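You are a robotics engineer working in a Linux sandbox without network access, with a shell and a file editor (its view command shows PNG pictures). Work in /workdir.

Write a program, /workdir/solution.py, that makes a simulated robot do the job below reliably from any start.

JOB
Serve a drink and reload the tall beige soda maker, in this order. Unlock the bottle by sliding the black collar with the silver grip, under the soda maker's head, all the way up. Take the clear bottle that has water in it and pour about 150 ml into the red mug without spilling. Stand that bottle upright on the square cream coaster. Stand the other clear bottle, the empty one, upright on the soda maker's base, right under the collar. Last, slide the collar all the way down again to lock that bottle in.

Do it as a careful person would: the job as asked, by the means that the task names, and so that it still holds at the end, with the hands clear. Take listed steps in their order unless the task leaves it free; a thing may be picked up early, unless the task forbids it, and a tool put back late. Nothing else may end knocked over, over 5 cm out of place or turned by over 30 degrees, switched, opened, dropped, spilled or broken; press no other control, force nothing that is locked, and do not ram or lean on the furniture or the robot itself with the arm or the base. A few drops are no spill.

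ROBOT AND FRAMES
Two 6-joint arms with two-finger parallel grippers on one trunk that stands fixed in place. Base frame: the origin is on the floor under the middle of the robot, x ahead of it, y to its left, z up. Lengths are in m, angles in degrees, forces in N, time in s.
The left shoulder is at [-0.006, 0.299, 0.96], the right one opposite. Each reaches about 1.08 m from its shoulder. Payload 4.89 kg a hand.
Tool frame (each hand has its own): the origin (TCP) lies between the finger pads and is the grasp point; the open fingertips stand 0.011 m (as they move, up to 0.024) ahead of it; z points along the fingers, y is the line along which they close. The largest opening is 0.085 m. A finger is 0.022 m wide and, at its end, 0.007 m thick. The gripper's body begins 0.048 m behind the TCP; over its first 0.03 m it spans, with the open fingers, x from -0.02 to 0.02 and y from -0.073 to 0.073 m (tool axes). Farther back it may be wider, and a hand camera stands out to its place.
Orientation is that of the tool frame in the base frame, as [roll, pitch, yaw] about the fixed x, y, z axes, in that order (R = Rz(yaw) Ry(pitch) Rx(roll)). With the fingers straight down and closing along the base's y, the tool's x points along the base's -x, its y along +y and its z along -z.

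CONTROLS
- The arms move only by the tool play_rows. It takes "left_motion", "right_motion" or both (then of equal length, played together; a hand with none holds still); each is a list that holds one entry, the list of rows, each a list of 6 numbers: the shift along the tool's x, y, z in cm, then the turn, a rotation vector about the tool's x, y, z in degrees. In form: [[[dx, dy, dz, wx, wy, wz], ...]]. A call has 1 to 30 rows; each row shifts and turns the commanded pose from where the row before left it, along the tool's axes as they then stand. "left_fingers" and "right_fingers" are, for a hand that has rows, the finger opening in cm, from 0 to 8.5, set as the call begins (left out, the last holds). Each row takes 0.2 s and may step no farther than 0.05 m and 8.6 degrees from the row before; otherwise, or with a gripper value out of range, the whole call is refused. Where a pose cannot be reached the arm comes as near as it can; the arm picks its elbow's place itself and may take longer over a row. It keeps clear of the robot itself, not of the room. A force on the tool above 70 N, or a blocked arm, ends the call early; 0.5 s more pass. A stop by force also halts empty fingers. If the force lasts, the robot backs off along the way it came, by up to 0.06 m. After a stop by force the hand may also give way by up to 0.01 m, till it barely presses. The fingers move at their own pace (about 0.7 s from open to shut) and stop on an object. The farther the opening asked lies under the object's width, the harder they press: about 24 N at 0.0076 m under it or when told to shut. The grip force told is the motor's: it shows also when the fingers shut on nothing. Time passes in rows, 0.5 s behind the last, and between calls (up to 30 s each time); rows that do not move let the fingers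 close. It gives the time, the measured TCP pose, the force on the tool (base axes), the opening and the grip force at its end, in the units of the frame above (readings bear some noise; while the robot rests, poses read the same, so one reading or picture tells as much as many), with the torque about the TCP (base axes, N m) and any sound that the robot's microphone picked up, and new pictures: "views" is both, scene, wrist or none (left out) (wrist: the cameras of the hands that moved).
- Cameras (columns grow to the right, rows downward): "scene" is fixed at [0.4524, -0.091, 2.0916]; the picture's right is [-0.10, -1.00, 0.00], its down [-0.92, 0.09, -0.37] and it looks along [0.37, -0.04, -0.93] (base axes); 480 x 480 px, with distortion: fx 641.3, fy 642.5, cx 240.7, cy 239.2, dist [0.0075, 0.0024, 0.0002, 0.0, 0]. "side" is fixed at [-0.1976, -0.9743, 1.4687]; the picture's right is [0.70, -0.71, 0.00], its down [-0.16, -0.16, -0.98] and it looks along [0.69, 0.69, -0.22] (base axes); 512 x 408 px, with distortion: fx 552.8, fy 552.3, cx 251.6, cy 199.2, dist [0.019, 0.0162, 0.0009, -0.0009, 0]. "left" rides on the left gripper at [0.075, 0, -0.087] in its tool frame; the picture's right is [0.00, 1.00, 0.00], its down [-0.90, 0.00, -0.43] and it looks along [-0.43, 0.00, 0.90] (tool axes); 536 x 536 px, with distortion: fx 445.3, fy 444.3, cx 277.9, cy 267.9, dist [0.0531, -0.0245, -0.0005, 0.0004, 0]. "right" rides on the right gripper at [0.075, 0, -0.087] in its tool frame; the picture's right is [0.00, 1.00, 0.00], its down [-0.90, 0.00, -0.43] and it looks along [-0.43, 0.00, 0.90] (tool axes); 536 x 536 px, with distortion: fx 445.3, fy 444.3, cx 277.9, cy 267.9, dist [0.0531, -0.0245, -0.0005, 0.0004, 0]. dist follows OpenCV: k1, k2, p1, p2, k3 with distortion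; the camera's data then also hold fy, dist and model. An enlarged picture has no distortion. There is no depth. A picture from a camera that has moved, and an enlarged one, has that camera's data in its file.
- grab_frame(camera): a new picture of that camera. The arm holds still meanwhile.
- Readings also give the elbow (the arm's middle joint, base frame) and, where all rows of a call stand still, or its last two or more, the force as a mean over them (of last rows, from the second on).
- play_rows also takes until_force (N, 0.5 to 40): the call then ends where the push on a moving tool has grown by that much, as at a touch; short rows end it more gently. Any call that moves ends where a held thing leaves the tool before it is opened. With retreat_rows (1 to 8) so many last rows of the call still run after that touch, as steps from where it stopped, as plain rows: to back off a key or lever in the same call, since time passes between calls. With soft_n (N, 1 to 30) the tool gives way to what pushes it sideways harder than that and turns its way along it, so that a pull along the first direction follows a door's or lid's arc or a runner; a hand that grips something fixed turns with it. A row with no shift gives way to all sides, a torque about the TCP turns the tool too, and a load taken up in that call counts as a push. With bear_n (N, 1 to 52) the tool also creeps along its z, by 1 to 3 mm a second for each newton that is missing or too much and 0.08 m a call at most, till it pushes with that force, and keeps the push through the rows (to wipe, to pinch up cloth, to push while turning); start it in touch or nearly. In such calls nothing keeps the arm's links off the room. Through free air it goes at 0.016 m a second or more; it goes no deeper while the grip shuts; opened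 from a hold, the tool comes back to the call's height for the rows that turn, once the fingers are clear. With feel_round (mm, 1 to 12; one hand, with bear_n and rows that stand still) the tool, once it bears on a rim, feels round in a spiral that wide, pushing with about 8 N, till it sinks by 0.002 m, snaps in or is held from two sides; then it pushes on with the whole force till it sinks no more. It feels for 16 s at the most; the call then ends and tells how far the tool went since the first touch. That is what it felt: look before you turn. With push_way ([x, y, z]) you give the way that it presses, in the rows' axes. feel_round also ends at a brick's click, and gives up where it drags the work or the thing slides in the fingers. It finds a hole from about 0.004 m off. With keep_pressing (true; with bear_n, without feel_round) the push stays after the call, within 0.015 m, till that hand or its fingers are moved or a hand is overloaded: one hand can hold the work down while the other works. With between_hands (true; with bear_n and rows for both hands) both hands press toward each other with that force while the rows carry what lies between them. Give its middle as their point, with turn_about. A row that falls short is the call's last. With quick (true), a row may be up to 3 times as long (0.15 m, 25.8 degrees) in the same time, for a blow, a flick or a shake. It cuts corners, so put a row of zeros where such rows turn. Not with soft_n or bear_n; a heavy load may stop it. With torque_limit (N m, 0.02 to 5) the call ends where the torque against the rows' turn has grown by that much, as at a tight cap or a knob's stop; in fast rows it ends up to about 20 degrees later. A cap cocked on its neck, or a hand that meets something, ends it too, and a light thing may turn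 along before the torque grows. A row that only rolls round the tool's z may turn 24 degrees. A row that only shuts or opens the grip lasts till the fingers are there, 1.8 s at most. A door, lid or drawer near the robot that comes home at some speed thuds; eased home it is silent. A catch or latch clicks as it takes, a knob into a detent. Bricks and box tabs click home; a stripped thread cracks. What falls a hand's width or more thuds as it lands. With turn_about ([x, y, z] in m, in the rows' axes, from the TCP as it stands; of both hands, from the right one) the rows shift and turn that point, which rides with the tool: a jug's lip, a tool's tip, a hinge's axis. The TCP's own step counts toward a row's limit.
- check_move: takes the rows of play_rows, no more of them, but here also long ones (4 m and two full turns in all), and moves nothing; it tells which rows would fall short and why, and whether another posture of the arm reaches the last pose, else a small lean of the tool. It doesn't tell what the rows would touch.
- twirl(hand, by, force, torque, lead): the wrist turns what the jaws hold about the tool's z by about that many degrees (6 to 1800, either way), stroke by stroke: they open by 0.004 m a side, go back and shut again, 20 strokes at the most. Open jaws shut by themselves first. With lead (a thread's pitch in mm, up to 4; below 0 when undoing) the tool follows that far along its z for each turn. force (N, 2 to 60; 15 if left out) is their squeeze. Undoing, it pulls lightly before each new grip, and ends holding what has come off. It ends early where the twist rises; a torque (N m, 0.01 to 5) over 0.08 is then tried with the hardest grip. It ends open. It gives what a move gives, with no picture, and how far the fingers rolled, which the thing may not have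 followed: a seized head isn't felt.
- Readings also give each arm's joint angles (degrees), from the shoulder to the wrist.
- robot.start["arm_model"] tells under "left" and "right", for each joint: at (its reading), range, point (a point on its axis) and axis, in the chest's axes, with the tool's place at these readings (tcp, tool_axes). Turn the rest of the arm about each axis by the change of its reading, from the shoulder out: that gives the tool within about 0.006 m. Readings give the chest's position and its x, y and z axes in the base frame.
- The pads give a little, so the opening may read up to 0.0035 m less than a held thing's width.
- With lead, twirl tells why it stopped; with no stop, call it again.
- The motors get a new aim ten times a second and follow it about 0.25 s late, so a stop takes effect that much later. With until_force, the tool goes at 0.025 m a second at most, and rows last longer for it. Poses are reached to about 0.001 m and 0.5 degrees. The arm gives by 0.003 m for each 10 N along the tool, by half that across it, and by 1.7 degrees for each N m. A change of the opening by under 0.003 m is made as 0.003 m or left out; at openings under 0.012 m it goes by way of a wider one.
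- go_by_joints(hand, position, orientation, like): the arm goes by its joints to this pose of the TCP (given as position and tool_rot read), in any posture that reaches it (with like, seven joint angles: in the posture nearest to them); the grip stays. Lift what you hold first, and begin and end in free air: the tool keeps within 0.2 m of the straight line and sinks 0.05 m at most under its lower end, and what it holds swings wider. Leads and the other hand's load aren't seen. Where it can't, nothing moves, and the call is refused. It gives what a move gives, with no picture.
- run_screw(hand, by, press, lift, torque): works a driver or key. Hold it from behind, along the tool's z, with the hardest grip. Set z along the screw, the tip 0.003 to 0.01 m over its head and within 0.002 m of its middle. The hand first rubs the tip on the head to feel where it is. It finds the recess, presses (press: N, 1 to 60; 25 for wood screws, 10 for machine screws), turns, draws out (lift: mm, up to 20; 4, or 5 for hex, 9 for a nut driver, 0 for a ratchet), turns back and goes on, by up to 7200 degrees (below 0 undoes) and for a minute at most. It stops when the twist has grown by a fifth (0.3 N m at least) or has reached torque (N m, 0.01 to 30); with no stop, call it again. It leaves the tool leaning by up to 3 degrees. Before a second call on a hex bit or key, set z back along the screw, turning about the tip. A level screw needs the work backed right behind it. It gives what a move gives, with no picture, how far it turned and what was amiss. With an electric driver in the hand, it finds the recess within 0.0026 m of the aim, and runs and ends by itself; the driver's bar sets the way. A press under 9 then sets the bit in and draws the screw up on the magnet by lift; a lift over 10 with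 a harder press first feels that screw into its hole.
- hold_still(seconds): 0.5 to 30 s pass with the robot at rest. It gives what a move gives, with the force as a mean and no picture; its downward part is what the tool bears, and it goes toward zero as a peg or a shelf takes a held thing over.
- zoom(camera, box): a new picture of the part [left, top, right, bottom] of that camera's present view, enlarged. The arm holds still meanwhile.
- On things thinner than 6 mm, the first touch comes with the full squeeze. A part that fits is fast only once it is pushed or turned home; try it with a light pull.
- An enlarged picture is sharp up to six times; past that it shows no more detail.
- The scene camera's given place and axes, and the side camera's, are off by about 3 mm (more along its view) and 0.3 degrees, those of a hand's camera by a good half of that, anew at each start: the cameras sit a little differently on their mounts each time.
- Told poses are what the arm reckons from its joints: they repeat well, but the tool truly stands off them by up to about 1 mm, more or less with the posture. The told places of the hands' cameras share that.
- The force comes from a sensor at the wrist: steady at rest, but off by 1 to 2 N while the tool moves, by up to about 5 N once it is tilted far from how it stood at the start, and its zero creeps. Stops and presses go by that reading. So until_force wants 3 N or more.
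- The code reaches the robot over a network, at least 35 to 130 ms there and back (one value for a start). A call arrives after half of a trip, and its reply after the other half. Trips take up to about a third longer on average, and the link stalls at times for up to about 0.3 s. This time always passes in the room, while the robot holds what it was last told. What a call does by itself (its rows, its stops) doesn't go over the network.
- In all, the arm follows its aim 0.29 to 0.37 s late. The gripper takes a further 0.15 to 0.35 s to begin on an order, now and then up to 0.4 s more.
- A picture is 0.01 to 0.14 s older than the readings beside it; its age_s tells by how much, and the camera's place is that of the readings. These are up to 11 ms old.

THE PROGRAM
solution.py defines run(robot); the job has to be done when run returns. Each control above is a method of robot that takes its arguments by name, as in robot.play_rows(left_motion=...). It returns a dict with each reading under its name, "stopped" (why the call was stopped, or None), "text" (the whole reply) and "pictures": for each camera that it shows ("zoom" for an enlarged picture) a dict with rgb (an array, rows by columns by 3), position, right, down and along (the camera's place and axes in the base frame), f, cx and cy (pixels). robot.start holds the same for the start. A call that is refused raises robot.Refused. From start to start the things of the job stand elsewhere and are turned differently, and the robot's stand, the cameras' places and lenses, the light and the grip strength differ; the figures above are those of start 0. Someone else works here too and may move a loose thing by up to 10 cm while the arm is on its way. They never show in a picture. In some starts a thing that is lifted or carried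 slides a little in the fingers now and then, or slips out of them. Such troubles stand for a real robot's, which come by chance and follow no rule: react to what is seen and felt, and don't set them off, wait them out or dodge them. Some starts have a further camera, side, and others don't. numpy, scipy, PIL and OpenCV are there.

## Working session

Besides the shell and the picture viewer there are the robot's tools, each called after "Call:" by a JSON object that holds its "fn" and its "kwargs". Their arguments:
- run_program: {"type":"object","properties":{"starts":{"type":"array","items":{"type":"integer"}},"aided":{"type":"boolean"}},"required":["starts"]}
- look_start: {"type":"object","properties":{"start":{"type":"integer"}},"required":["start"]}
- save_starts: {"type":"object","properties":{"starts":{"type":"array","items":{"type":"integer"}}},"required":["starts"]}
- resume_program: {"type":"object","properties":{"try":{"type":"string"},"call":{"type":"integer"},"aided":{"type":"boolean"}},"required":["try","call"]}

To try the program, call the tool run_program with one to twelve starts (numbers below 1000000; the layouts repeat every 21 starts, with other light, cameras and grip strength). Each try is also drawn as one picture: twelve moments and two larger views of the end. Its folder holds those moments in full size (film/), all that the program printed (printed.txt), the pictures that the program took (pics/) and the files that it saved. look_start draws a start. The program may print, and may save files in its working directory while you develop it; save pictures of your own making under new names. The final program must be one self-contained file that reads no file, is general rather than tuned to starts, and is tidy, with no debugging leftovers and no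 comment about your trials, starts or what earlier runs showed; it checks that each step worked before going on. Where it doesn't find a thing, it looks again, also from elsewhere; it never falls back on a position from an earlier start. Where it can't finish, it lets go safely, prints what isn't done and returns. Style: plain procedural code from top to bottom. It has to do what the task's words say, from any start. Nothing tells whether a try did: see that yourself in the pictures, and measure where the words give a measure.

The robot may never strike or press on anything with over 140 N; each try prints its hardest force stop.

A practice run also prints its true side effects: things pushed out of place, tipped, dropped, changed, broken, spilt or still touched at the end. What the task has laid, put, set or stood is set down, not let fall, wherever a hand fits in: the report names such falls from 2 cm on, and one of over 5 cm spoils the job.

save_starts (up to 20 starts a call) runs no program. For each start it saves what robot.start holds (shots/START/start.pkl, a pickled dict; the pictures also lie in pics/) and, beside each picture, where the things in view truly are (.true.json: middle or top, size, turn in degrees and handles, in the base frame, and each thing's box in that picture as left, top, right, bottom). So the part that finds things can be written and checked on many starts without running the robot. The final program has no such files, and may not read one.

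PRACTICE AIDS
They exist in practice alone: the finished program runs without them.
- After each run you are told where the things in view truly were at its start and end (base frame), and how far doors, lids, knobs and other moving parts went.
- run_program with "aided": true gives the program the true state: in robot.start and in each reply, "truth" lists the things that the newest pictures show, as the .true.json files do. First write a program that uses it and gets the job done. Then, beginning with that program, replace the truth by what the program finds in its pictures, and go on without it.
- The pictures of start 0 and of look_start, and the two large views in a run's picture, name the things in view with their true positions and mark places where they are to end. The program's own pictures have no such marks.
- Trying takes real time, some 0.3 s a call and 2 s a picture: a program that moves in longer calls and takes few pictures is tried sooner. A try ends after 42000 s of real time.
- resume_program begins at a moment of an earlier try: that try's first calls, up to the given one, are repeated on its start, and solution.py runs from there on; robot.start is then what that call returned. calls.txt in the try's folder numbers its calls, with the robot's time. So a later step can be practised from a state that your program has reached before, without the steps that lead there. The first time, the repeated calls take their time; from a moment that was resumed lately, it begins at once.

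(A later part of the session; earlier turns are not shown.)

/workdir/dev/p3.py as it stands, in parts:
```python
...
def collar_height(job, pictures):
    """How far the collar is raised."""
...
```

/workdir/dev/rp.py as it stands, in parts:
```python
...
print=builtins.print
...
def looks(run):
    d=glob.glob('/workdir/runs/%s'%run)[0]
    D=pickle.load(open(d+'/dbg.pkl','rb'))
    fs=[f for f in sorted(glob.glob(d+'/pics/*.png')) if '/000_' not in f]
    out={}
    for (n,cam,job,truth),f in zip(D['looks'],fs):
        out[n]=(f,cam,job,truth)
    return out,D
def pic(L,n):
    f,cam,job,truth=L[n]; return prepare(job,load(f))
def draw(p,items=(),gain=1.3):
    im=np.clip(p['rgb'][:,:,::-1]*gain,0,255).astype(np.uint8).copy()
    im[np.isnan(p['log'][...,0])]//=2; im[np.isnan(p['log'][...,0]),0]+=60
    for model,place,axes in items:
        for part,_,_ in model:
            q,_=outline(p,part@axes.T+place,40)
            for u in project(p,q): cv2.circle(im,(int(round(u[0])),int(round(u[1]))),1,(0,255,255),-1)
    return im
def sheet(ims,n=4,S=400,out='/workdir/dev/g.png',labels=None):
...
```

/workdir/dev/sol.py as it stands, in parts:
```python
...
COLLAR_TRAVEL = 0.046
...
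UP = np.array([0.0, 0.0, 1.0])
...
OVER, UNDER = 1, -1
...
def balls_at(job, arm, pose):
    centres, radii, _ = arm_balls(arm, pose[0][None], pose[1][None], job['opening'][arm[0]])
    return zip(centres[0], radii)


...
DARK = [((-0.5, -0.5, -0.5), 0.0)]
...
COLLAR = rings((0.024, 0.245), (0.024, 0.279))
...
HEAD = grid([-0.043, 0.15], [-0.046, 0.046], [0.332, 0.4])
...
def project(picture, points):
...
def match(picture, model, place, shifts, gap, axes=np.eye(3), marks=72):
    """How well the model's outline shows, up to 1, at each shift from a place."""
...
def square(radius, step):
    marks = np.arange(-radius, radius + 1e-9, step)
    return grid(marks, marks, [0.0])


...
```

```bash
cd /workdir/dev; cat > t36.py <<'E'
from rp import *
def h_old(job,ps):
    return collar_height(job,ps)
def h_new(job,ps,kind):
    lifts=np.arange(-0.006,COLLAR_TRAVEL+0.0061,0.001);fit=[]
    for lift in lifts:
        m=[(COLLAR+lift*UP,DARK,[HEAD])]
        if kind==2: m=[(COLLAR+lift*UP,DARK+[((-0.5,-0.5,-0.5),0.005)],[HEAD])]
        fit.append(sum(match(p,m,job['maker'],square(0.003,0.001),0.0015).max()/np.linalg.norm(p['position']-job['maker']) for p in ps))
    return lifts[np.argmax(fit)]
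R=[];ims=[]
for d in sorted(glob.glob('/workdir/runs/01[678]_*')+glob.glob('/workdir/runs/022*'))[int(sys.argv[1])::2]:
    run=d.split('/')[-1]
    try: L,D=looks(run)
    except Exception: continue
    T=open(d+'/log.txt').read();k=0
    for m in re.finditer(r'collar height .* (\S+)\n(?:.*maker +#(\d+))',T):
        n=int(m.group(2));true=float(m.group(1));k+=1
        if k>3 or n-1 not in L: continue
        job=L[n][2];ps=[pic(L,n-1),pic(L,n)]
        R.append([true]+[1000*x-true for x in (h_old(job,ps),h_new(job,ps,1),h_new(job,ps,2))])
    k=0
    for m in re.finditer(r'collar \(.*\n +maker +#(\d+)',T):
        n=int(m.group(1));k+=1
        if k>3: continue
        job=L[n][2];ps=[pic(L,n-2),pic(L,n-1),pic(L,n)]
        true=[46-1000*t['now'] for q in (n-2,n-1,n) for t in L[q][3] if t['name']=='bottle collar'][0]
        R.append([true]+[1000*x-true for x in (h_old(job,ps),h_new(job,ps,1),h_new(job,ps,2))])
        if max(map(abs,R[-1][1:]))>5: print(run,n,np.round(R[-1],1))
R=np.array(R)
for up in (0,1):
    A=R[(R[:,0]>20)==up][:,1:];print(up,len(A),'mean',A.mean(0),'sd',A.std(0),'max',abs(A).max(0))
E
(python t36.py 0 & python t36.py 1; wait); python - <<'E'
from rp import *
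L,D=looks('022_start109')
job=L[11][2]
for n in (17,18,19):
    c,a,r=D['calls'][n-1]
    pose=(np.array(r['right_position']),Rotation.from_euler('xyz',r['right_tool_rot'],degrees=True).as_matrix())
    job['opening']['right']=0
    B=list(balls_at(job,('right',UNDER),pose));m=job['mug']
    g=[(round(1000*(np.hypot(max(np.hypot(*(c-m)[:2])-0.041,0),max(c[2]-0.986,0))-rr),1),i) for i,(c,rr) in enumerate(B)]
    print(n,pose[0],r['right_tool_rot'],sorted(g)[:3],r['right_elbow'],B[-1][0],B[21][0])
ims=[];L,D=looks('022_start17')
for n in (175,176,177):
    p=pic(L,n);job=L[n][2];im=draw(p,[([(COLLAR+0.028*UP,0,0)],job['maker'],I)]);u=project(p,job['maker']+0.3*UP).astype(int);h=int(0.09*p['f']/np.linalg.norm(p['position']-job['maker']-0.3*UP))
    ims.append(cv2.copyMakeBorder(im,h,h,h,h,0)[u[1]:u[1]+2*h,u[0]:u[0]+2*h])
sheet(ims,3,400)
E
```

```text
0 19 mean [0.474 0.684 0.632] sd [1.602 1.718 1.596] max [4.5 5.  4. ]
1 19 mean [-0.253  0.326  0.326] sd [1.773 1.482 1.482] max [3.  2.9 2.9]
017_start17 216 [ 45.8 -17.8   3.2   3.2]
017_start17 235 [45.4 -9.4 -0.4 -0.4]
022_start109 146 [45.9  9.6  6.1  6.1]
022_start17 177 [ 45.8 -17.3   2.2   3.2]
0 24 mean [0.333 0.333 0.292] sd [1.47  1.518 1.541] max [3. 3. 3.]
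1 23 mean [-2.578  0.248  0.509] sd [5.541 1.826 2.103] max [17.8  6.1  6.1]
17 [0.926 0.046 0.952] [180.0, 47.9, -120.2] [(np.float64(13.5), 21), (np.float64(20.7), 20), (np.float64(34.1), 22)] [0.4199, -0.3319, 1.1689] [ 0.458 -0.331  1.157] [ 0.787 -0.257  1.055]
18 [0.927 0.046 0.944] [-178.2, 49.1, -118.7] [(np.float64(-1.2), 21), (np.float64(6.8), 20), (np.float64(21.5), 22)] [0.4228, -0.332, 1.164] [ 0.459 -0.331  1.153] [ 0.785 -0.258  1.04 ]
19 [0.931 0.046 0.956] [-177.9, 49.3, -118.5] [(np.float64(9.7), 21), (np.float64(16.8), 20), (np.float64(30.5), 22)] [0.4209, -0.333, 1.1658] [ 0.459 -0.331  1.155] [ 0.788 -0.258  1.051]
```

View /workdir/dev/g.png

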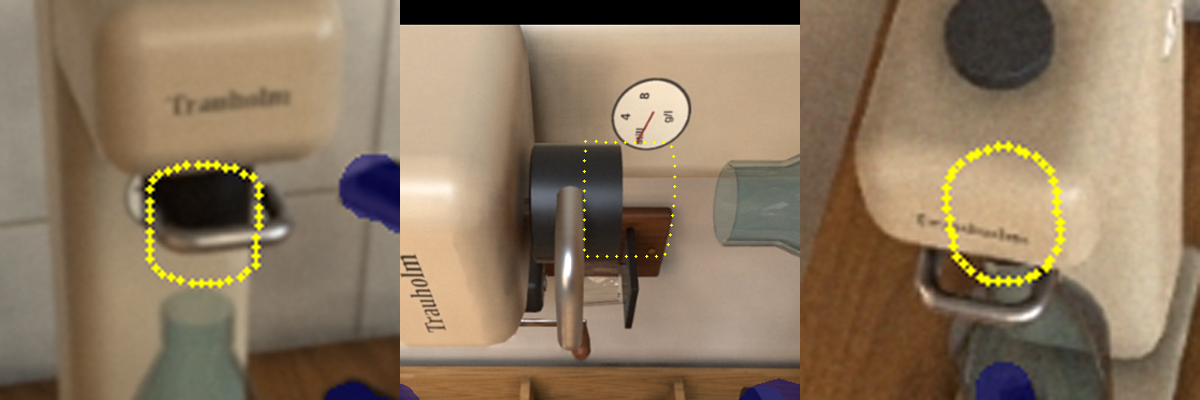

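```bash
cd /workdir/dev; ls; cat build.sh; wc -l p1.py p2.py p3.py; cat p1.py
```

```text
a.txt
acc.pkl
b.txt
base.py
brief.py
build.sh
cam.py
data.py
dbg.py
ed.py
exp.py
exp_weigh.py
fit0.pkl
fit1.pkl
g.png
g2.png
grid.py
holds.pkl
holds.py
holds2.py
kin.py
layouts.pkl
m1.png
m2.png
m3.png
mont.py
neck.py
old
old2
p1.py
p2.py
p3.py
plot.py
rp.py
slides.py
sol.py
summ.py
t1.py
t10.py
t11.py
t12.py
t13.py
t14.py
t15.py
t16.py
t17.py
t18.py
t19.py
t2.py
t20.py
t20b.py
t21.py
t22.py
t23.py
t24.py
t25.py
t26.py
t27.py
t28.py
t29.py
t3.py
t30.py
t31.py
t32.py
t33.py
t34.py
t35.py
t36.py
t4.py
t5.py
t6.py
t7.py
t8.py
t9.py
tplan.py
views.pkl
views.py
vis.py
wat0.pkl
wat1.pkl
#!/bin/bash
cd /workdir/dev
if [ "$1" = final ]; then cat p1.py p2.py p3.py | grep -v -e '#DBG' -e 'r = \\$' > ../solution.py; else cat p1.py p2.py p3.py dbg.py > ../solution.py; fi
cat p1.py p2.py p3.py dbg.py > sol.py
python -c "import ast;ast.parse(open('/workdir/solution.py').read())"
  442 p1.py
  231 p2.py
  663 p3.py
 1336 total
"""Serve a drink from the soda maker's bottle and reload the maker with the empty one.

Things are found by fitting their outlines to the camera pictures, and every move is
checked against a simple model of what stands on the counter. All that is known about the
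robot and the things is kept in one dict, `job`. A pose is a pair (position, axes).
"""
import heapq
import itertools
import time
import warnings

import cv2
import numpy as np
from scipy.spatial.transform import Rotation

# Heights over the floor (m).
COUNTER = 0.900
COASTER_TOP = 0.905
SEAT_TOP = 0.920
GRIP_DOWN = 1.164           # the collar's silver grip, locked
COLLAR_TRAVEL = 0.046

# The bottle: outer radius by height over its foot, and the inside (m).
PROFILE = ([0.0, 0.15, 0.2, 0.223], [0.04, 0.04, 0.018, 0.018])
WALL = 0.002
FLOOR = 0.004
LIP = (0.018, 0.223)
ML_PER_M = 1e6 * np.pi * (PROFILE[1][0] - WALL) ** 2
SERVING = 150.0             # ml

UP = np.array([0.0, 0.0, 1.0])
OTHER = {'left': 'right', 'right': 'left'}
# An arm is (hand, wrist): its wrist joint lies over the tool, or under it, which reaches farther.
OVER, UNDER = 1, -1
CAMERA_ROLL = {OVER: 0, UNDER: 180}
PARK = {OVER: np.array([0.47, 0.185, 1.38]), UNDER: np.array([0.52, 0.185, 1.42])}      # the left hand's
OPEN = 0.085
STAND_OFF = 0.08
LIFT = 0.028


# ---------------------------------------------------------------- geometry

def turn(axis, degrees):
    return Rotation.from_rotvec(np.asarray(axis, float) * np.radians(degrees)).as_matrix()


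def ahead(heading):
    return np.array([np.cos(np.radians(heading)), np.sin(np.radians(heading)), 0.0])


def heading_of(direction):
    return np.degrees(np.arctan2(direction[1], direction[0]))


def tool_axes(heading, pitch=0, roll=0):
    """Fingers along the heading and pitched down; without roll the camera is on top."""
    level = np.array([[0.0, 0.0, 1.0], [0.0, -1.0, 0.0], [1.0, 0.0, 0.0]])
    return turn(UP, heading) @ turn([0, 1, 0], pitch) @ level @ turn(UP, roll)


def shifted(pose, by):
    return pose[0] + by, pose[1]


def rings(*circles, step=10):
    """Points on level circles, each given as (radius, height)."""
    a = np.radians(np.arange(0, 360, step))
    return np.vstack([np.c_[r * np.cos(a), r * np.sin(a), z + 0 * a] for r, z in circles])


def grid(xs, ys, zs):
    return np.stack(np.meshgrid(xs, ys, zs, indexing='ij'), -1).reshape(-1, 3).astype(float)


def between(a, b, shares):
    """Positions and axes at these shares of the straight way from pose a to pose b."""
    spin = Rotation.from_matrix(a[1].T @ b[1]).as_rotvec()
    return (a[0] + np.outer(shares, b[0] - a[0]),
            a[1] @ Rotation.from_rotvec(np.outer(shares, spin)).as_matrix())


def steps_between(a, b, metres, degrees):
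    angle = np.degrees(np.arccos(np.clip((np.trace(a[1].T @ b[1]) - 1) / 2, -1, 1)))
    return int(max(1, np.ceil(np.linalg.norm(b[0] - a[0]) / metres), np.ceil(angle / degrees)))


def side_hold(wrist, height, pitch, depth):
    """Pose, in the tool frame, of a bottle gripped this high over its foot and short of its axis."""
    axes = tool_axes(0, pitch, CAMERA_ROLL[wrist]).T
    return axes @ np.array([depth, 0.0, -height]), axes


def hand_for(hold, foot, axes):
    """The hand's pose that gives a held bottle this foot and these axes."""
    tool = axes @ hold[1].T
    return foot - tool @ hold[0], tool


def grip_height(hold):
    return -(hold[1].T @ hold[0])[2]


def watching(arm, target, offset=(0, 0, 0)):
    """A pose out of the way, from which the hand's camera faces the target."""
    hand, wrist = arm
    outward = 1 if hand == 'left' else -1
    place = (PARK[wrist] + offset) * [1, outward, 1]
    sight = target - place - ([-0.05, 0, 0.1] if wrist == OVER else [-0.1, 0, 0.05])
    heading = outward * np.clip(outward * heading_of(sight), -45, 18)
    pitch = np.degrees(np.arctan2(-sight[2], np.hypot(*sight[:2]))) - 21 * wrist
    return place, tool_axes(heading, np.clip(pitch, 0, 22 if wrist == OVER else 75), CAMERA_ROLL[wrist])


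def resting(arm):
    return watching(arm, np.array([0.9, 0.0 if arm[0] == 'left' else -0.22, 1.05]))


# ---------------------------------------------------------------- room to move

def arm_balls(arm, places, axes, opening):
    """Balls (centres, radii) that cover hand and forearm, and the reach to spare at each pose."""
    finger = opening / 2 + 0.006
    knuckle = 0.042 + 0.14 * opening
    balls = [(0, s * y, z, r) for s in (1, -1) for y, z, r in (
        (finger, 0.006, 0.011), (finger, -0.008, 0.011), (finger + 0.003, -0.023, 0.012),
        (knuckle, -0.048, 0.021), (knuckle - 0.002, -0.075, 0.022))]
    balls = np.array(balls + [
        (0, 0, -0.08, 0.03), (0, 0, -0.115, 0.041), (0, 0, -0.155, 0.043), (0, 0, -0.2, 0.047),
        (0, 0, -0.242, 0.052), (-0.04, 0, -0.1, 0.025), (0.05, 0, -0.11, 0.025),
        (0.081, 0.008, -0.1, 0.024), (0.081, -0.008, -0.1, 0.024)])
    centres = places[:, None] + balls[:, :3] @ axes.transpose(0, 2, 1)

    mirror = np.array([1.0, 1.0 if arm[0] == 'right' else -1.0, 1.0])
    base = np.array([0.06, -0.42, 0.96])
    upper, fore, offset = 0.425, 0.392, 0.134
    along = axes[:, :, 2] * mirror
    wrist = places * mirror - 0.242 * along - base
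    out = np.hypot(wrist[:, 0], wrist[:, 1])
    pan = np.arctan2(wrist[:, 1], wrist[:, 0]) - np.arcsin(offset / np.maximum(out, offset))
    forward = np.c_[np.cos(pan), np.sin(pan), 0 * pan]
    inward = np.c_[-np.sin(pan), np.cos(pan), 0 * pan]
    rise = arm[1] * np.cross(along, inward)
    bend = np.linalg.norm(rise, axis=1)
    joint = wrist + 0.1 * rise / np.maximum(bend, 1e-6)[:, None]
    end = joint - offset * inward
    span = np.linalg.norm(end, axis=1)
    lift = np.arctan2(end[:, 2], (end * forward).sum(1)) + np.arccos(
        np.clip((upper ** 2 + span ** 2 - fore ** 2) / (2 * upper * span), -1, 1))
    elbow = upper * (np.cos(lift)[:, None] * forward + np.outer(np.sin(lift), UP))
    links = [joint, (joint + end) / 2] + [end + k * (elbow - end) for k in np.arange(0, 1, 0.18)]
    links = (np.stack(links, 1) + base) * mirror
    nod = (np.arctan2(((end - elbow) * forward).sum(1), (end - elbow)[:, 2])
           - np.arctan2(rise[:, 2], -(rise * forward).sum(1)))
    spare = np.min([upper + fore - 0.008 - span, out - 0.2, 0.2 * (bend - 0.3),
                    0.5 * (along * forward).sum(1), 0.3 * ((along * inward).sum(1) + 0.8),
                    0.2 * (nod + np.radians(64))], axis=0)
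    return (np.concatenate([centres, links], 1),
            np.r_[balls[:, 3], np.full(links.shape[1], 0.055)], spare)


def arm_of(job, hand):
    return hand, job['wrist'][hand]


def balls_at(job, arm, pose):
    centres, radii, _ = arm_balls(arm, pose[0][None], pose[1][None], job['opening'][arm[0]])
    return zip(centres[0], radii)


def ground_under(job, place):
    """The point under a place, on the maker's base or else on the counter."""
    x, y, _ = place - job['maker']
    return np.r_[place[:2], SEAT_TOP if -0.07 < x < 0.16 and abs(y) < 0.06 else COUNTER]


def obstacles(job, hand, without=(), other=None):
    """Upright boxes with round corners: x, y, half length, half width, radius, bottom, top.

    The other arm counts as resting, unless it is given as (arm, pose).
    """
    def post(place, radius, top, bottom=COUNTER):
        return [place[0], place[1], 0, 0, radius, bottom, top]

    boxes = [[1.0, 0, 0.4, 2, 0, 0, COUNTER], [1.7, 0, 0.5, 2, 0, 0, 3], [0, 1.25, 2, 0.5, 0, 0, 3]]
    if 'maker' in job:
        (x, y, _), grip = job['maker'], GRIP_DOWN + job['raised']
        boxes += [[x + 0.045, y, 0.11, 0.055, 0.005, COUNTER, SEAT_TOP], [x + 0.105, y, 0.035, 0.035, 0.01, COUNTER, 1.3],
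                  [x + 0.0125, y, 0.0425, 0.033, 0.015, 1.232, 1.312]]
        if 'collar' not in without:
            boxes += [post((x, y), 0.024, 1.24, grip - 0.02), [x - 0.03, y, 0.028, 0.03, 0.005, grip - 0.005, grip + 0.005]]
    if 'mug' in job:
        boxes += [post(job['mug'], 0.041, 0.986), post(job['mug'] + 0.058 * ahead(job['handle']), 0.022, 0.973)]
    if 'coaster' in job:
        boxes += [post(job['coaster'], 0.06, COASTER_TOP)]
    for name in sorted(job.keys() & {'full', 'empty'} - {*without, job['held']}):
        boxes += [post(job[name], radius, job[name][2] + top)
                  for radius, top in ((0.04, 0.165), (0.033, 0.185), (0.024, 0.2), (0.018, 0.224))]
    if 'jug' in job:
        boxes += [post(job['jug'], 0.055, 1.032), post(job['jug'], 0.095, 1.02, 0.92)]
    if 'press' in job:
        x, y = job['press'][:2]
        boxes += [post((x, y), 0.053, 1.052), [x + 0.005, y, 0.125, 0.08, 0, COUNTER, 0.917],
                  [x - 0.03, y - 0.125, 0.045, 0, 0.042, COUNTER, 0.942],
                  [x + 0.06, y, 0.08, 0, 0.04, 1.1, 1.4], [x + 0.1, y, 0.03, 0.03, 0, COUNTER, 1.2]]
    other = other or (arm_of(job, OTHER[hand]), resting(arm_of(job, OTHER[hand])))
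    boxes += [post(c, r + 0.025, c[2] + r + 0.025, c[2] - r - 0.025) for c, r in balls_at(job, *other)]
    return np.array(boxes)


# Points on a held bottle, with room under it in case it slides.
SKIN = rings(*[(np.interp(z, *PROFILE), z)
               for z in (-0.012, 0.04, 0.08, 0.12, 0.15, 0.175, 0.2, 0.223)], step=30)


def risk(arm, way, boxes, hold=None, opening=OPEN, leaving=False):
    """How near a way through poses comes to things and to the arm's limits; inf if it fails.

    A hand that is leaving a tight place may be as near to things as it is at first.
    """
    parts = [between(a, b, np.linspace(0, 1, steps_between(a, b, 0.015, 6) + 1))
             for a, b in zip(way, way[1:])]
    places, axes = (np.concatenate(part) for part in zip(*parts))
    centres, radii, spare = arm_balls(arm, places, axes, opening)
    if spare.min() < (min(0, spare[0]) if leaving else 0):
        return np.inf
    if hold is not None:
        skin = places[:, None] + (SKIN @ hold[1].T + hold[0]) @ axes.transpose(0, 2, 1)
        centres, radii = np.concatenate([centres, skin], 1), np.r_[radii, np.zeros(len(SKIN))]
    x, y, z = centres.astype(np.float32).transpose(2, 0, 1)[..., None]
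    bx, by, length, width, radius, bottom, top = boxes.astype(np.float32).T
    beside = np.hypot(np.maximum(abs(x - bx) - length, 0), np.maximum(abs(y - by) - width, 0)) - radius
    over = np.maximum(z - top, bottom - z)
    gaps = np.hypot(np.maximum(beside, 0), np.maximum(over, 0)) + np.minimum(np.maximum(beside, over), 0)
    gaps = (gaps - radii[:, None]).min(1)
    if (gaps < (np.minimum(0.002, gaps[0] - 0.0005) if leaving else 0.002)).any():
        return np.inf
    return float(np.exp(-np.r_[gaps.min(0), spare.min() + 0.01].clip(0) / 0.01).sum())


def route(arm, start, goal, boxes, hold=None, opening=OPEN):
    """A short, roomy way from start to goal, by poses behind and over both; None without one."""
    nodes = [start, goal]
    for pose in (start, goal):
        backs = [0 * UP] + [-far * ahead(heading_of(pose[1][:, 2]) + side)
                            for far in (0.05, 0.13) for side in (0, 40, -40, 80, -80)]
        lifts = {0.0, 0.04, max(0.0, 1.15 - pose[0][2]), max(0.0, 1.29 - pose[0][2])}
        nodes += [shifted(pose, back + lift * UP) for back in backs for lift in sorted(lifts)
                  if lift or back.any()]
    places = np.array([node[0] for node in nodes])
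    length = np.linalg.norm(places[:, None] - places, axis=2) + 0.06
    rest = np.r_[length[0, 1], 0, length[2:, 1]]
    queue, done = [(0.0, 0.0, True, [0])], set()
    while queue:
        _, cost, checked, path = heapq.heappop(queue)
        node = path[-1]
        if node in done:
            continue
        if not checked:
            cost += 1.5 * risk(arm, [nodes[i] for i in path[-2:]], boxes, hold, opening, len(path) == 2)
            if np.isfinite(cost):
                heapq.heappush(queue, (cost + rest[node], cost, True, path))
            continue
        if node == 1:
            return [nodes[i] for i in path[1:]]
        done.add(node)
        for i in set(range(len(nodes))) - done:
            total = cost + length[node, i]
            heapq.heappush(queue, (total + rest[i], total, False, path + [i]))
    return None


# ---------------------------------------------------------------- ways to work

HEADINGS = np.arange(-90, 91, 7.5)
# Grips on a bottle: (cost, arm, hold).
GRIPS = [(cost, (hand, wrist), side_hold(wrist, height, pitch, depth))
         for hand in OTHER for cost, wrist, height, pitch, depth in (
             (0.0, OVER, 0.11, 0, 0.002), (0.1, OVER, 0.13, 0, 0.002), (0.15, OVER, 0.125, 15, 0.004),
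             (0.2, UNDER, 0.115, 30, 0.003), (0.4, UNDER, 0.135, 30, 0.003), (0.4, UNDER, 0.13, 20, 0.003),
             (4.0, UNDER, 0.21, 45, 0.0))]


def collar_way(job, heading, pitch, roll, raised):
    """Up to the collar's grip, along with it to that height, and away."""
    axes = tool_axes(heading, pitch, roll)
    grip = job['maker'] + [-0.058, 0, GRIP_DOWN - COUNTER - 0.001] - 0.012 * axes[:, 2]
    start, end = (grip + job['raised'] * UP, axes), (grip + raised * UP, axes)
    return [shifted(start, -0.06 * ahead(heading)), start, end, shifted(end, -0.06 * ahead(heading))]


def steadying_way(job, heading, pitch, side):
    """The shut hand's way to just over a front corner of the maker's base."""
    axes = tool_axes(heading, pitch, CAMERA_ROLL[UNDER])
    corner = job['maker'] + [-0.053, 0.038 * side, SEAT_TOP - COUNTER]
    pose = (corner + 0.008 * UP - axes @ [0.011, 0, 0.024], axes)
    return [shifted(pose, 0.02 * UP - 0.03 * ahead(heading)), pose]


def grasp_way(foot, heading, hold):
    """The open hand's way up to a standing bottle."""
    pose = hand_for(hold, foot, turn(UP, heading))
    return [shifted(pose, -STAND_OFF * ahead(heading)), pose]


def setting_way(job, foot, heading, hold):
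    """A held bottle's way to just over its place: from in front on the maker, else from above."""
    pose = hand_for(hold, foot + LIFT * UP, turn(UP, heading))
    on_maker = ground_under(job, foot)[2] == SEAT_TOP
    return [shifted(pose, -0.1 * ahead(heading) if on_maker else 0.03 * UP), pose]


def pouring_way(job, heading, side, hold, tilts):
    """Poses that tip the bottle to one side with its lip close over the mug."""
    way = []
    for tilt in tilts:
        axes = turn(ahead(heading), side * tilt) @ turn(UP, heading)
        back = np.interp(tilt, [0, 30, 60, 76], [0.08, 0.04, 0.014, 0.011])
        height = np.interp(tilt, [0, 30, 60, 70, 76], [0.335, 0.27, 0.165, 0.12, 0.102])
        lip = job['mug'] + back * ahead(heading + 90 * side) + height * UP
        way.append(hand_for(hold, lip - axes @ [0, -side * LIP[0], LIP[1]], axes))
    return way


def ranked(choices):
    return sorted((choice for choice in choices if np.isfinite(choice[0])), key=lambda choice: choice[0])


def steadying_choices(job, hand, other):
    """Ways to hold the maker down beside the other arm, best first: (cost, way)."""
    boxes = obstacles(job, hand, other=other)
    ways = [steadying_way(job, *choice) for choice in itertools.product(HEADINGS[::2], (42, 55, 70), (1, -1))]
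    return ranked((risk((hand, UNDER), way, boxes, opening=0.0), way) for way in ways)


def collar_choices(job, raised):
    """Ways to slide the collar, upward with room to hold the maker down: (cost, arm, heading, pitch, roll)."""
    choices = []
    for arm in itertools.product(OTHER, (OVER, UNDER)):
        boxes = obstacles(job, arm[0], ['collar'])
        for heading, pitch, roll in itertools.product(np.arange(-30, 31, 15), (0, 15, 25), (90, -90)):
            way = collar_way(job, heading, pitch, roll, raised)
            cost = risk(arm, way[:2], boxes, opening=0.022) + risk(arm, way[1:], boxes, opening=0.016)
            if raised and np.isfinite(cost):
                holding = steadying_choices(job, OTHER[arm[0]], (arm, way[1]))
                cost += holding[0][0] if holding else 10.0
            cost += abs(heading) / 150 + pitch / 100 + (arm[1] == UNDER)
            choices.append((cost, arm, heading, pitch, roll))
    return ranked(choices)


def standing_choices(job, name, foot, arm, hold):
    """Ways to take a bottle up from this place or to stand it there: (cost, heading)."""
    boxes = obstacles(job, arm[0], [name])
    return ranked((risk(arm, grasp_way(foot, heading, hold), boxes) + abs(heading) / 1000
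                   + risk(arm, setting_way(job, foot, heading, hold), boxes, hold), heading)
                  for heading in HEADINGS)


def pouring_choices(job, arm, hold):
    """Ways to pour: (cost, heading, side)."""
    boxes = obstacles(job, arm[0], ['full'])
    return ranked((risk(arm, pouring_way(job, heading, side, hold, (0, 30, 60, 70, 76, 94)), boxes, hold)
                   + abs(heading) / 1000, heading, side) for heading in HEADINGS for side in (1, -1))


def grip_costs(job, name, foot):
    """For each grip, the cost of standing the bottle at this place, or of pouring for None."""
    costs = []
    for _, arm, hold in GRIPS:
        if foot is None:
            choices = pouring_choices(job, arm, hold) if arm[1] == OVER else []
        else:
            choices = standing_choices(job, name, foot, arm, hold)
        costs.append(choices[0][0] if choices else np.inf)
    return np.array(costs)


def room_at(job, name, spots):
    """How far each spot on the counter lies from all things but this bottle."""
    boxes = obstacles(job, 'left', [name])
    boxes = boxes[(boxes[:, 6] > COUNTER) & (boxes[:, 5] < 1.2)]
    beyond = np.maximum(abs(spots[:, None, :2] - boxes[:, :2]) - boxes[:, 2:4], 0)
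    return (np.linalg.norm(beyond, axis=2) - boxes[:, 4]).min(1)


def free_spots(job, name):
    """The roomiest places for a bottle on the front of the counter, within reach of both hands."""
    spots = grid(np.arange(0.69, 0.87, 0.02), np.arange(-0.3, 0.13, 0.02), [COUNTER])
    room = room_at(job, name, spots)
    chosen = []
    for i in np.argsort(-room):
        if room[i] > 0.055 and all(np.linalg.norm(spots[i] - spot) > 0.06 for spot in chosen):
            chosen.append(spots[i])
    return chosen[:6]


def uses_of(job, name):
    """What a bottle still has to do: None for the pouring, then the place where it is to stand."""
    if name == 'empty':
        return [job['maker'] + (SEAT_TOP - COUNTER) * UP]
    return [None] * (not job['served']) + [job['coaster'] + (COASTER_TOP - COUNTER) * UP]


def grip_plans(job, name, uses, start):
    """Grips for a bottle's uses, best first, given each one's cost so far: (cost, grip, spot).

    A spot is where to stand the bottle first and take it anew, if the grip serves badly as it is.
    """
    own = np.array([grip[0] for grip in GRIPS])
    steps = [grip_costs(job, name, use) for use in uses]
    spots = free_spots(job, name) if (start + sum(steps)).min() > 3.0 else []
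    stops = [grip_costs(job, name, spot) for spot in spots]
    rest = 0
    for step in reversed(steps):
        ways = np.array([step + rest] + [stop + 0.5 + (own + stop + step + rest).min() for stop in stops])
        rest = ways.min(0)
    return ranked((cost, grip, ([None] + spots)[way])
                  for grip, (cost, way) in enumerate(zip(start + rest, ways.argmin(0))))


def taking_plans(job, name, uses):
    return grip_plans(job, name, uses, [grip[0] for grip in GRIPS] + grip_costs(job, name, job[name]))


def spot_aside(job):
    """Where to stand the empty bottle beforehand if the full one will shut it in; else None."""
    def cost(state, name):
        choices = taking_plans(state, name, uses_of(state, name))
        return choices[0][0] if choices else np.inf

    def total(spot):
        now = dict(job, empty=spot)
        return cost(now, 'full') + cost(dict(now, full=uses_of(job, 'full')[-1]), 'empty')

    staying = total(job['empty'])
    if staying < 7.0:
        return None
    start = grip_costs(job, 'empty', job['empty'])
    choices = ranked(((start + grip_costs(job, 'empty', spot)).min() + total(spot), spot)
                     for spot in free_spots(job, 'empty')[:4])
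    return choices[0][1] if choices and choices[0][0] < staying else None
```

```bash
cd /workdir/dev; cat p2.py
```

```text
# ---------------------------------------------------------------- seeing

# A model is a list of convex parts: (points, tests, parts that hide its outline). A test weighs
# how log red, green and blue change from outside the outline to at least some depth (m) inside.
GLASS = [((-3.0, 0.0, 0.0), 0.0), ((-9.0, 4.5, 4.5), 0.012)]
DARK = [((-0.5, -0.5, -0.5), 0.0)]
PALE = [((-2.5, 0.0, 2.5), 0.005), ((0.0, 0.0, 2.0), 0.0)]
GREY = [((-3.0, 3.0, 0.0), 0.0)]
RED = [((3.0, -3.0, 0.0), 0.0), ((5.0, -7.5, 2.5), 0.005)]

BODY = rings((0.036, 0.0), (0.04, 0.012), (0.04, 0.15), (0.018, 0.2))
NECK = rings((0.018, 0.2), (0.018, 0.223))
BOTTLE = [(BODY, GLASS, [NECK]), (NECK, GLASS, [BODY])]
RIM = rings((0.037, 0.0), step=4)
SURFACE = [(RIM, [(weights, 0.0)], []) for weights in ((-2.0, -2.0, -2.0), (-8.0, 0.0, 8.0), (-8.0, 0.0, 8.0))]
COLLAR = rings((0.024, 0.245), (0.024, 0.279))
GAS_KEY = rings((0.02, 0.4), (0.02, 0.41)) + [0.015, 0, 0]
HEAD = grid([-0.043, 0.15], [-0.046, 0.046], [0.332, 0.4])
HEAD_FRONT = grid([-0.043], [-0.15, 0.15], [0.332, 0.4])
MUG_BODY = rings((0.036, 0.0), (0.04, 0.01), (0.04, 0.085))
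MODELS = {
    'mug': [(rings((0.0365, 0.085)), GREY, []), (MUG_BODY, RED, [rings((0.043, 0.085))])],
    'coaster': [(grid([-0.045, 0.045], [-0.045, 0.045], [0.0, 0.005]), PALE, [])],
    'press': [(rings((0.05, 0.148)), [((-2.5, 0.0, 2.5), 0.0)], [])],
    'jug': [(rings((0.044, 0.13)), PALE, []), (rings((0.044, 0.13), (0.05, 0.03), (0.045, 0.0)), PALE, [])],
    'full': BOTTLE, 'empty': BOTTLE}
# The score that confirms a thing in its last place; a new place needs half as much again.
ENOUGH = {'maker': 0.7, 'mug': 0.55, 'coaster': 0.6, 'press': 0.6, 'jug': 0.25, 'full': 0.45, 'empty': 0.45}
BALL = rings((0.5, -0.87), (0.87, -0.5), (1.0, 0.0), (0.87, 0.5), (0.5, 0.87), step=30)


def project(picture, points):
    rays = points - picture['position']
    depth = np.maximum(rays @ picture['along'], 0.005)
    x, y = rays @ picture['right'] / depth, rays @ picture['down'] / depth
    k1, k2, p1, p2, k3 = picture.get('dist', np.zeros(5))
    r = np.minimum(x * x + y * y, 1.0)
    bulge = 1 + r * (k1 + r * (k2 + r * k3))
    x, y = x * bulge + 2 * p1 * x * y + p2 * (r + 2 * x * x), y * bulge + p1 * (r + 2 * y * y) + 2 * p2 * x * y
    return np.stack([picture['cx'] + picture['f'] * x,
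                     picture['cy'] + picture.get('fy', picture['f']) * y], -1).astype(np.float32)


def prepare(job, picture):
    """Add the log colours to a picture, blanked where the arms are in the way."""
    picture = {key: value if np.isscalar(value) else np.asarray(value)
               for key, value in picture.items() if value is not None}
    picture['log'] = cv2.GaussianBlur(np.log(picture['rgb'].astype(np.float32) + 6), (0, 0), 1.0)
    hidden = np.zeros(picture['rgb'].shape[:2], np.uint8)
    for hand in OTHER:
        for centre, radius in balls_at(job, arm_of(job, hand), job['pose'][hand]):
            if (centre - picture['position']) @ picture['along'] > radius + 0.02:
                shell = centre + radius * BALL
                cv2.fillConvexPoly(hidden, cv2.convexHull(project(picture, shell)).astype(np.int32), 1)
    picture['log'][hidden > 0] = np.nan
    return picture


def colours(picture, pixels):
    return cv2.remap(picture['log'], pixels.astype(np.float32), None, cv2.INTER_LINEAR,
                     borderValue=(np.nan,) * 3)


def outside(picture, points, part):
    """Which of the points show outside a convex part."""
    hull = cv2.convexHull(project(picture, part))
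    return np.array([cv2.pointPolygonTest(hull, (float(u), float(v)), True) < 0.5
                     for u, v in project(picture, points)])


def outline(picture, part, count):
    """Points evenly along a convex part's outline, and the outward direction in the picture at each."""
    pixels = project(picture, part)
    hull = cv2.convexHull(pixels, returnPoints=False).ravel()
    hull = np.r_[hull, hull[0]]
    edges = np.diff(pixels[hull], axis=0)
    lengths = np.maximum(np.linalg.norm(edges, axis=1), 1e-6)
    ends = np.r_[0, np.cumsum(lengths)]
    marks = (np.arange(count) + 0.5) * ends[-1] / count
    i = np.searchsorted(ends, marks) - 1
    share = ((marks - ends[i]) / lengths[i])[:, None]
    return (part[hull[i]] * (1 - share) + part[hull[i + 1]] * share,
            np.c_[edges[i, 1], -edges[i, 0]] / lengths[i, None])


def match(picture, model, place, shifts, gap, axes=np.eye(3), marks=72):
    """How well the model's outline shows, up to 1, at each shift from a place."""
    total, count = np.zeros(len(shifts)), 1e-6
    for part, tests, covers in model:
        points, normals = outline(picture, part @ axes.T + place, marks)
        scale = picture['f'] / np.linalg.norm(points.mean(0) - picture['position'])
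        for cover in covers:
            keep = outside(picture, points, cover @ axes.T + place)
            points, normals = points[keep], normals[keep]
            if not keep.any():
                break
        else:
            pixels = project(picture, points + shifts[:, None])
            around = colours(picture, pixels + max(1.3, gap * scale) * normals)
            steps = [(colours(picture, pixels - max(1.3, max(gap, depth) * scale) * normals) - around)
                     @ np.float32(weights) for weights, depth in tests]
            total += np.nansum(np.tanh(np.min(steps, axis=0)), axis=1)
            count += len(points)
    return total / count


def square(radius, step):
    marks = np.arange(-radius, radius + 1e-9, step)
    return grid(marks, marks, [0.0])


def refine(pictures, model, place, axes=np.eye(3)):
    """Where the model fits best close to a place; near pictures count most."""
    for radius, step, gap in ((0.009, 0.0015, 0.003), (0.003, 0.0003, 0.0012)):
        shifts = square(radius, step)
        fit = sum(match(picture, model, place, shifts, gap, axes)
                  / np.linalg.norm(picture['position'] - place) for picture in pictures)
        place = place + shifts[fit.argmax()]
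    return place


def model_of(job, name):
    if name == 'maker':
        return [(COLLAR + job['raised'] * UP, DARK, [HEAD]), (GAS_KEY, DARK, [HEAD_FRONT])]
    return MODELS[name]


def search(job, name, pictures, tiles):
    """The place on these 10 cm tiles where a thing shows best: (score, place, axes)."""
    model, shifts = model_of(job, name), square(0.05, 0.005)
    last = job.get(name, np.full(3, np.inf))
    taken = [job[other] for other in ('maker', 'full', 'empty')
             if other in job and other != job['held'] and np.linalg.norm((job[other] - last)[:2]) > 0.03]
    best = (-np.inf, None, None)
    for tile, angle in itertools.product(tiles, range(0, 90, 10) if name == 'coaster' else [0]):
        axes, places = turn(UP, angle), tile + shifts
        scores = sum(match(picture, model, tile, shifts, 0.005, axes) for picture in pictures)
        scores += 0.15 * (np.linalg.norm(places - last, axis=1) < 0.015)
        for place in taken:
            scores[np.linalg.norm((places - place)[:, :2], axis=1) < 0.06] = -1
        if scores.max() > best[0]:
            best = (scores.max(), places[scores.argmax()], axes)
    return best


def sightings_in(pictures, model, place, axes):
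    """Where each picture puts a thing near a place, and with what weight, by the camera's spot."""
    sightings = {}
    for picture in pictures:
        seen = refine([picture], model, place, axes)
        score = match(picture, model, seen, np.zeros((1, 3)), 0.005, axes)[0]
        if score > 0.25:
            sight = seen - picture['position']
            distance = np.linalg.norm(sight)
            errors = np.array([0.004, 0.004] if distance > 1.0 else [0.007, 0.001 + 0.002 * distance])
            frame = turn(UP, heading_of(sight))[:2, :2] / (errors * max(1, 0.5 / score))
            sightings[tuple(np.round(picture['position'] / 0.08))] = (seen[:2], frame @ frame.T)
    return sightings


def fused(sightings):
    """The place that fits the sightings best, and its covariance."""
    spread = np.linalg.inv(sum(weight for _, weight in sightings.values()))
    return spread @ sum(weight @ seen for seen, weight in sightings.values()), spread


def agree(sightings, others):
    (a, spread_a), (b, spread_b) = fused(sightings), fused(others)
    return (a - b) @ np.linalg.solve(spread_a + spread_b, a - b) < 12


def handle_heading(pictures, mug):
    """The side of the mug on which its handle shows, redder than the counter around."""
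    bar = grid([0.062, 0.073], [0.0], [0.03, 0.045, 0.06, 0.068])
    headings = np.arange(0, 360, 7.5)
    points = np.concatenate([bar @ turn(UP, heading).T for heading in headings]) + mug
    scores = np.zeros(len(points))
    for picture in pictures:
        redness = colours(picture, project(picture, points)[None])[0] @ [1.0, -1.5, 0.5]
        shows = np.isfinite(redness) & outside(picture, points, MUG_BODY + mug)
        if shows.sum() > 40:
            scores[shows] += np.clip(redness[shows] - np.median(redness[shows]) - 0.08, -0.05, 0.25)
    return headings[scores.reshape(len(headings), -1).sum(1).argmax()]


def held_pose(job):
    place, axes = job['pose'][job['working']]
    return place + axes @ job['hold'][0], axes @ job['hold'][1]


def slide_seen(job, pictures):
    """How far the held bottle's outline lies under where it should be."""
    foot, axes = held_pose(job)
    tests = [((-5.0, 0.0, 0.0), 0.0), ((-9.0, 4.5, 4.5), 0.005)]
    model = [(part, tests, covers) for part, _, covers in BOTTLE]
    depths, slides = np.arange(-0.004, 0.0061, 0.002), np.arange(-0.006, 0.0601, 0.002)
    shifts = grid(depths, np.arange(-0.003, 0.0031, 0.0015), -slides) @ axes.T
    fit = -1000 * depths[:, None] ** 2
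    for hand, picture in zip(OTHER, pictures):
        weight, gap = (1.0, 0.0008) if hand == job['working'] else (0.5, 0.002)
        scores = match(picture, model, foot, shifts, gap, axes, 160)
        fit = fit + weight * scores.reshape(len(depths), -1, len(slides)).max(1)
    return slides[fit.max(0).argmax()]


def water_in(picture, foot, axes, least, most):
    """How much water (ml) an upright bottle holds, by the rim of its surface: (score, volume).

    The rim's size in the picture also tells how deep the bottle sits in the hand.
    """
    shifts = grid(np.arange(-0.01, 0.0111, 0.001), np.arange(-0.004, 0.0041, 0.001), np.arange(0, 0.0099, 0.0005))
    fits = []
    for level in np.arange(FLOOR + max(least, 100) / ML_PER_M, FLOOR + most / ML_PER_M, 0.01):
        scores = match(picture, SURFACE, foot + level * UP, shifts @ axes.T, 0.0003, marks=120)
        scores -= 100 * shifts[:, 0] ** 2
        fits.append((scores.max(), (level + shifts[scores.argmax(), 2] - FLOOR) * ML_PER_M))
    return max(fits)


def tilt_that_keeps(volume):
    """The tilt at which the bottle keeps just so many millilitres."""
    cell = 0.002
    across = np.arange(-0.04, 0.04, cell) + cell / 2
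    x, y, z = grid(across, across, np.arange(FLOOR, LIP[1], cell) + cell / 2).T
    inside = np.hypot(x, y) < np.interp(z, *PROFILE) - WALL
    tilts = np.radians(np.arange(100, 50, -1.0))
    kept = [((LIP[1] - z[inside]) * np.cos(tilt) > (LIP[0] - WALL - x[inside]) * np.sin(tilt)).sum()
            for tilt in tilts]
    return np.degrees(np.interp(volume, np.array(kept) * cell ** 3 * 1e6, tilts))
```

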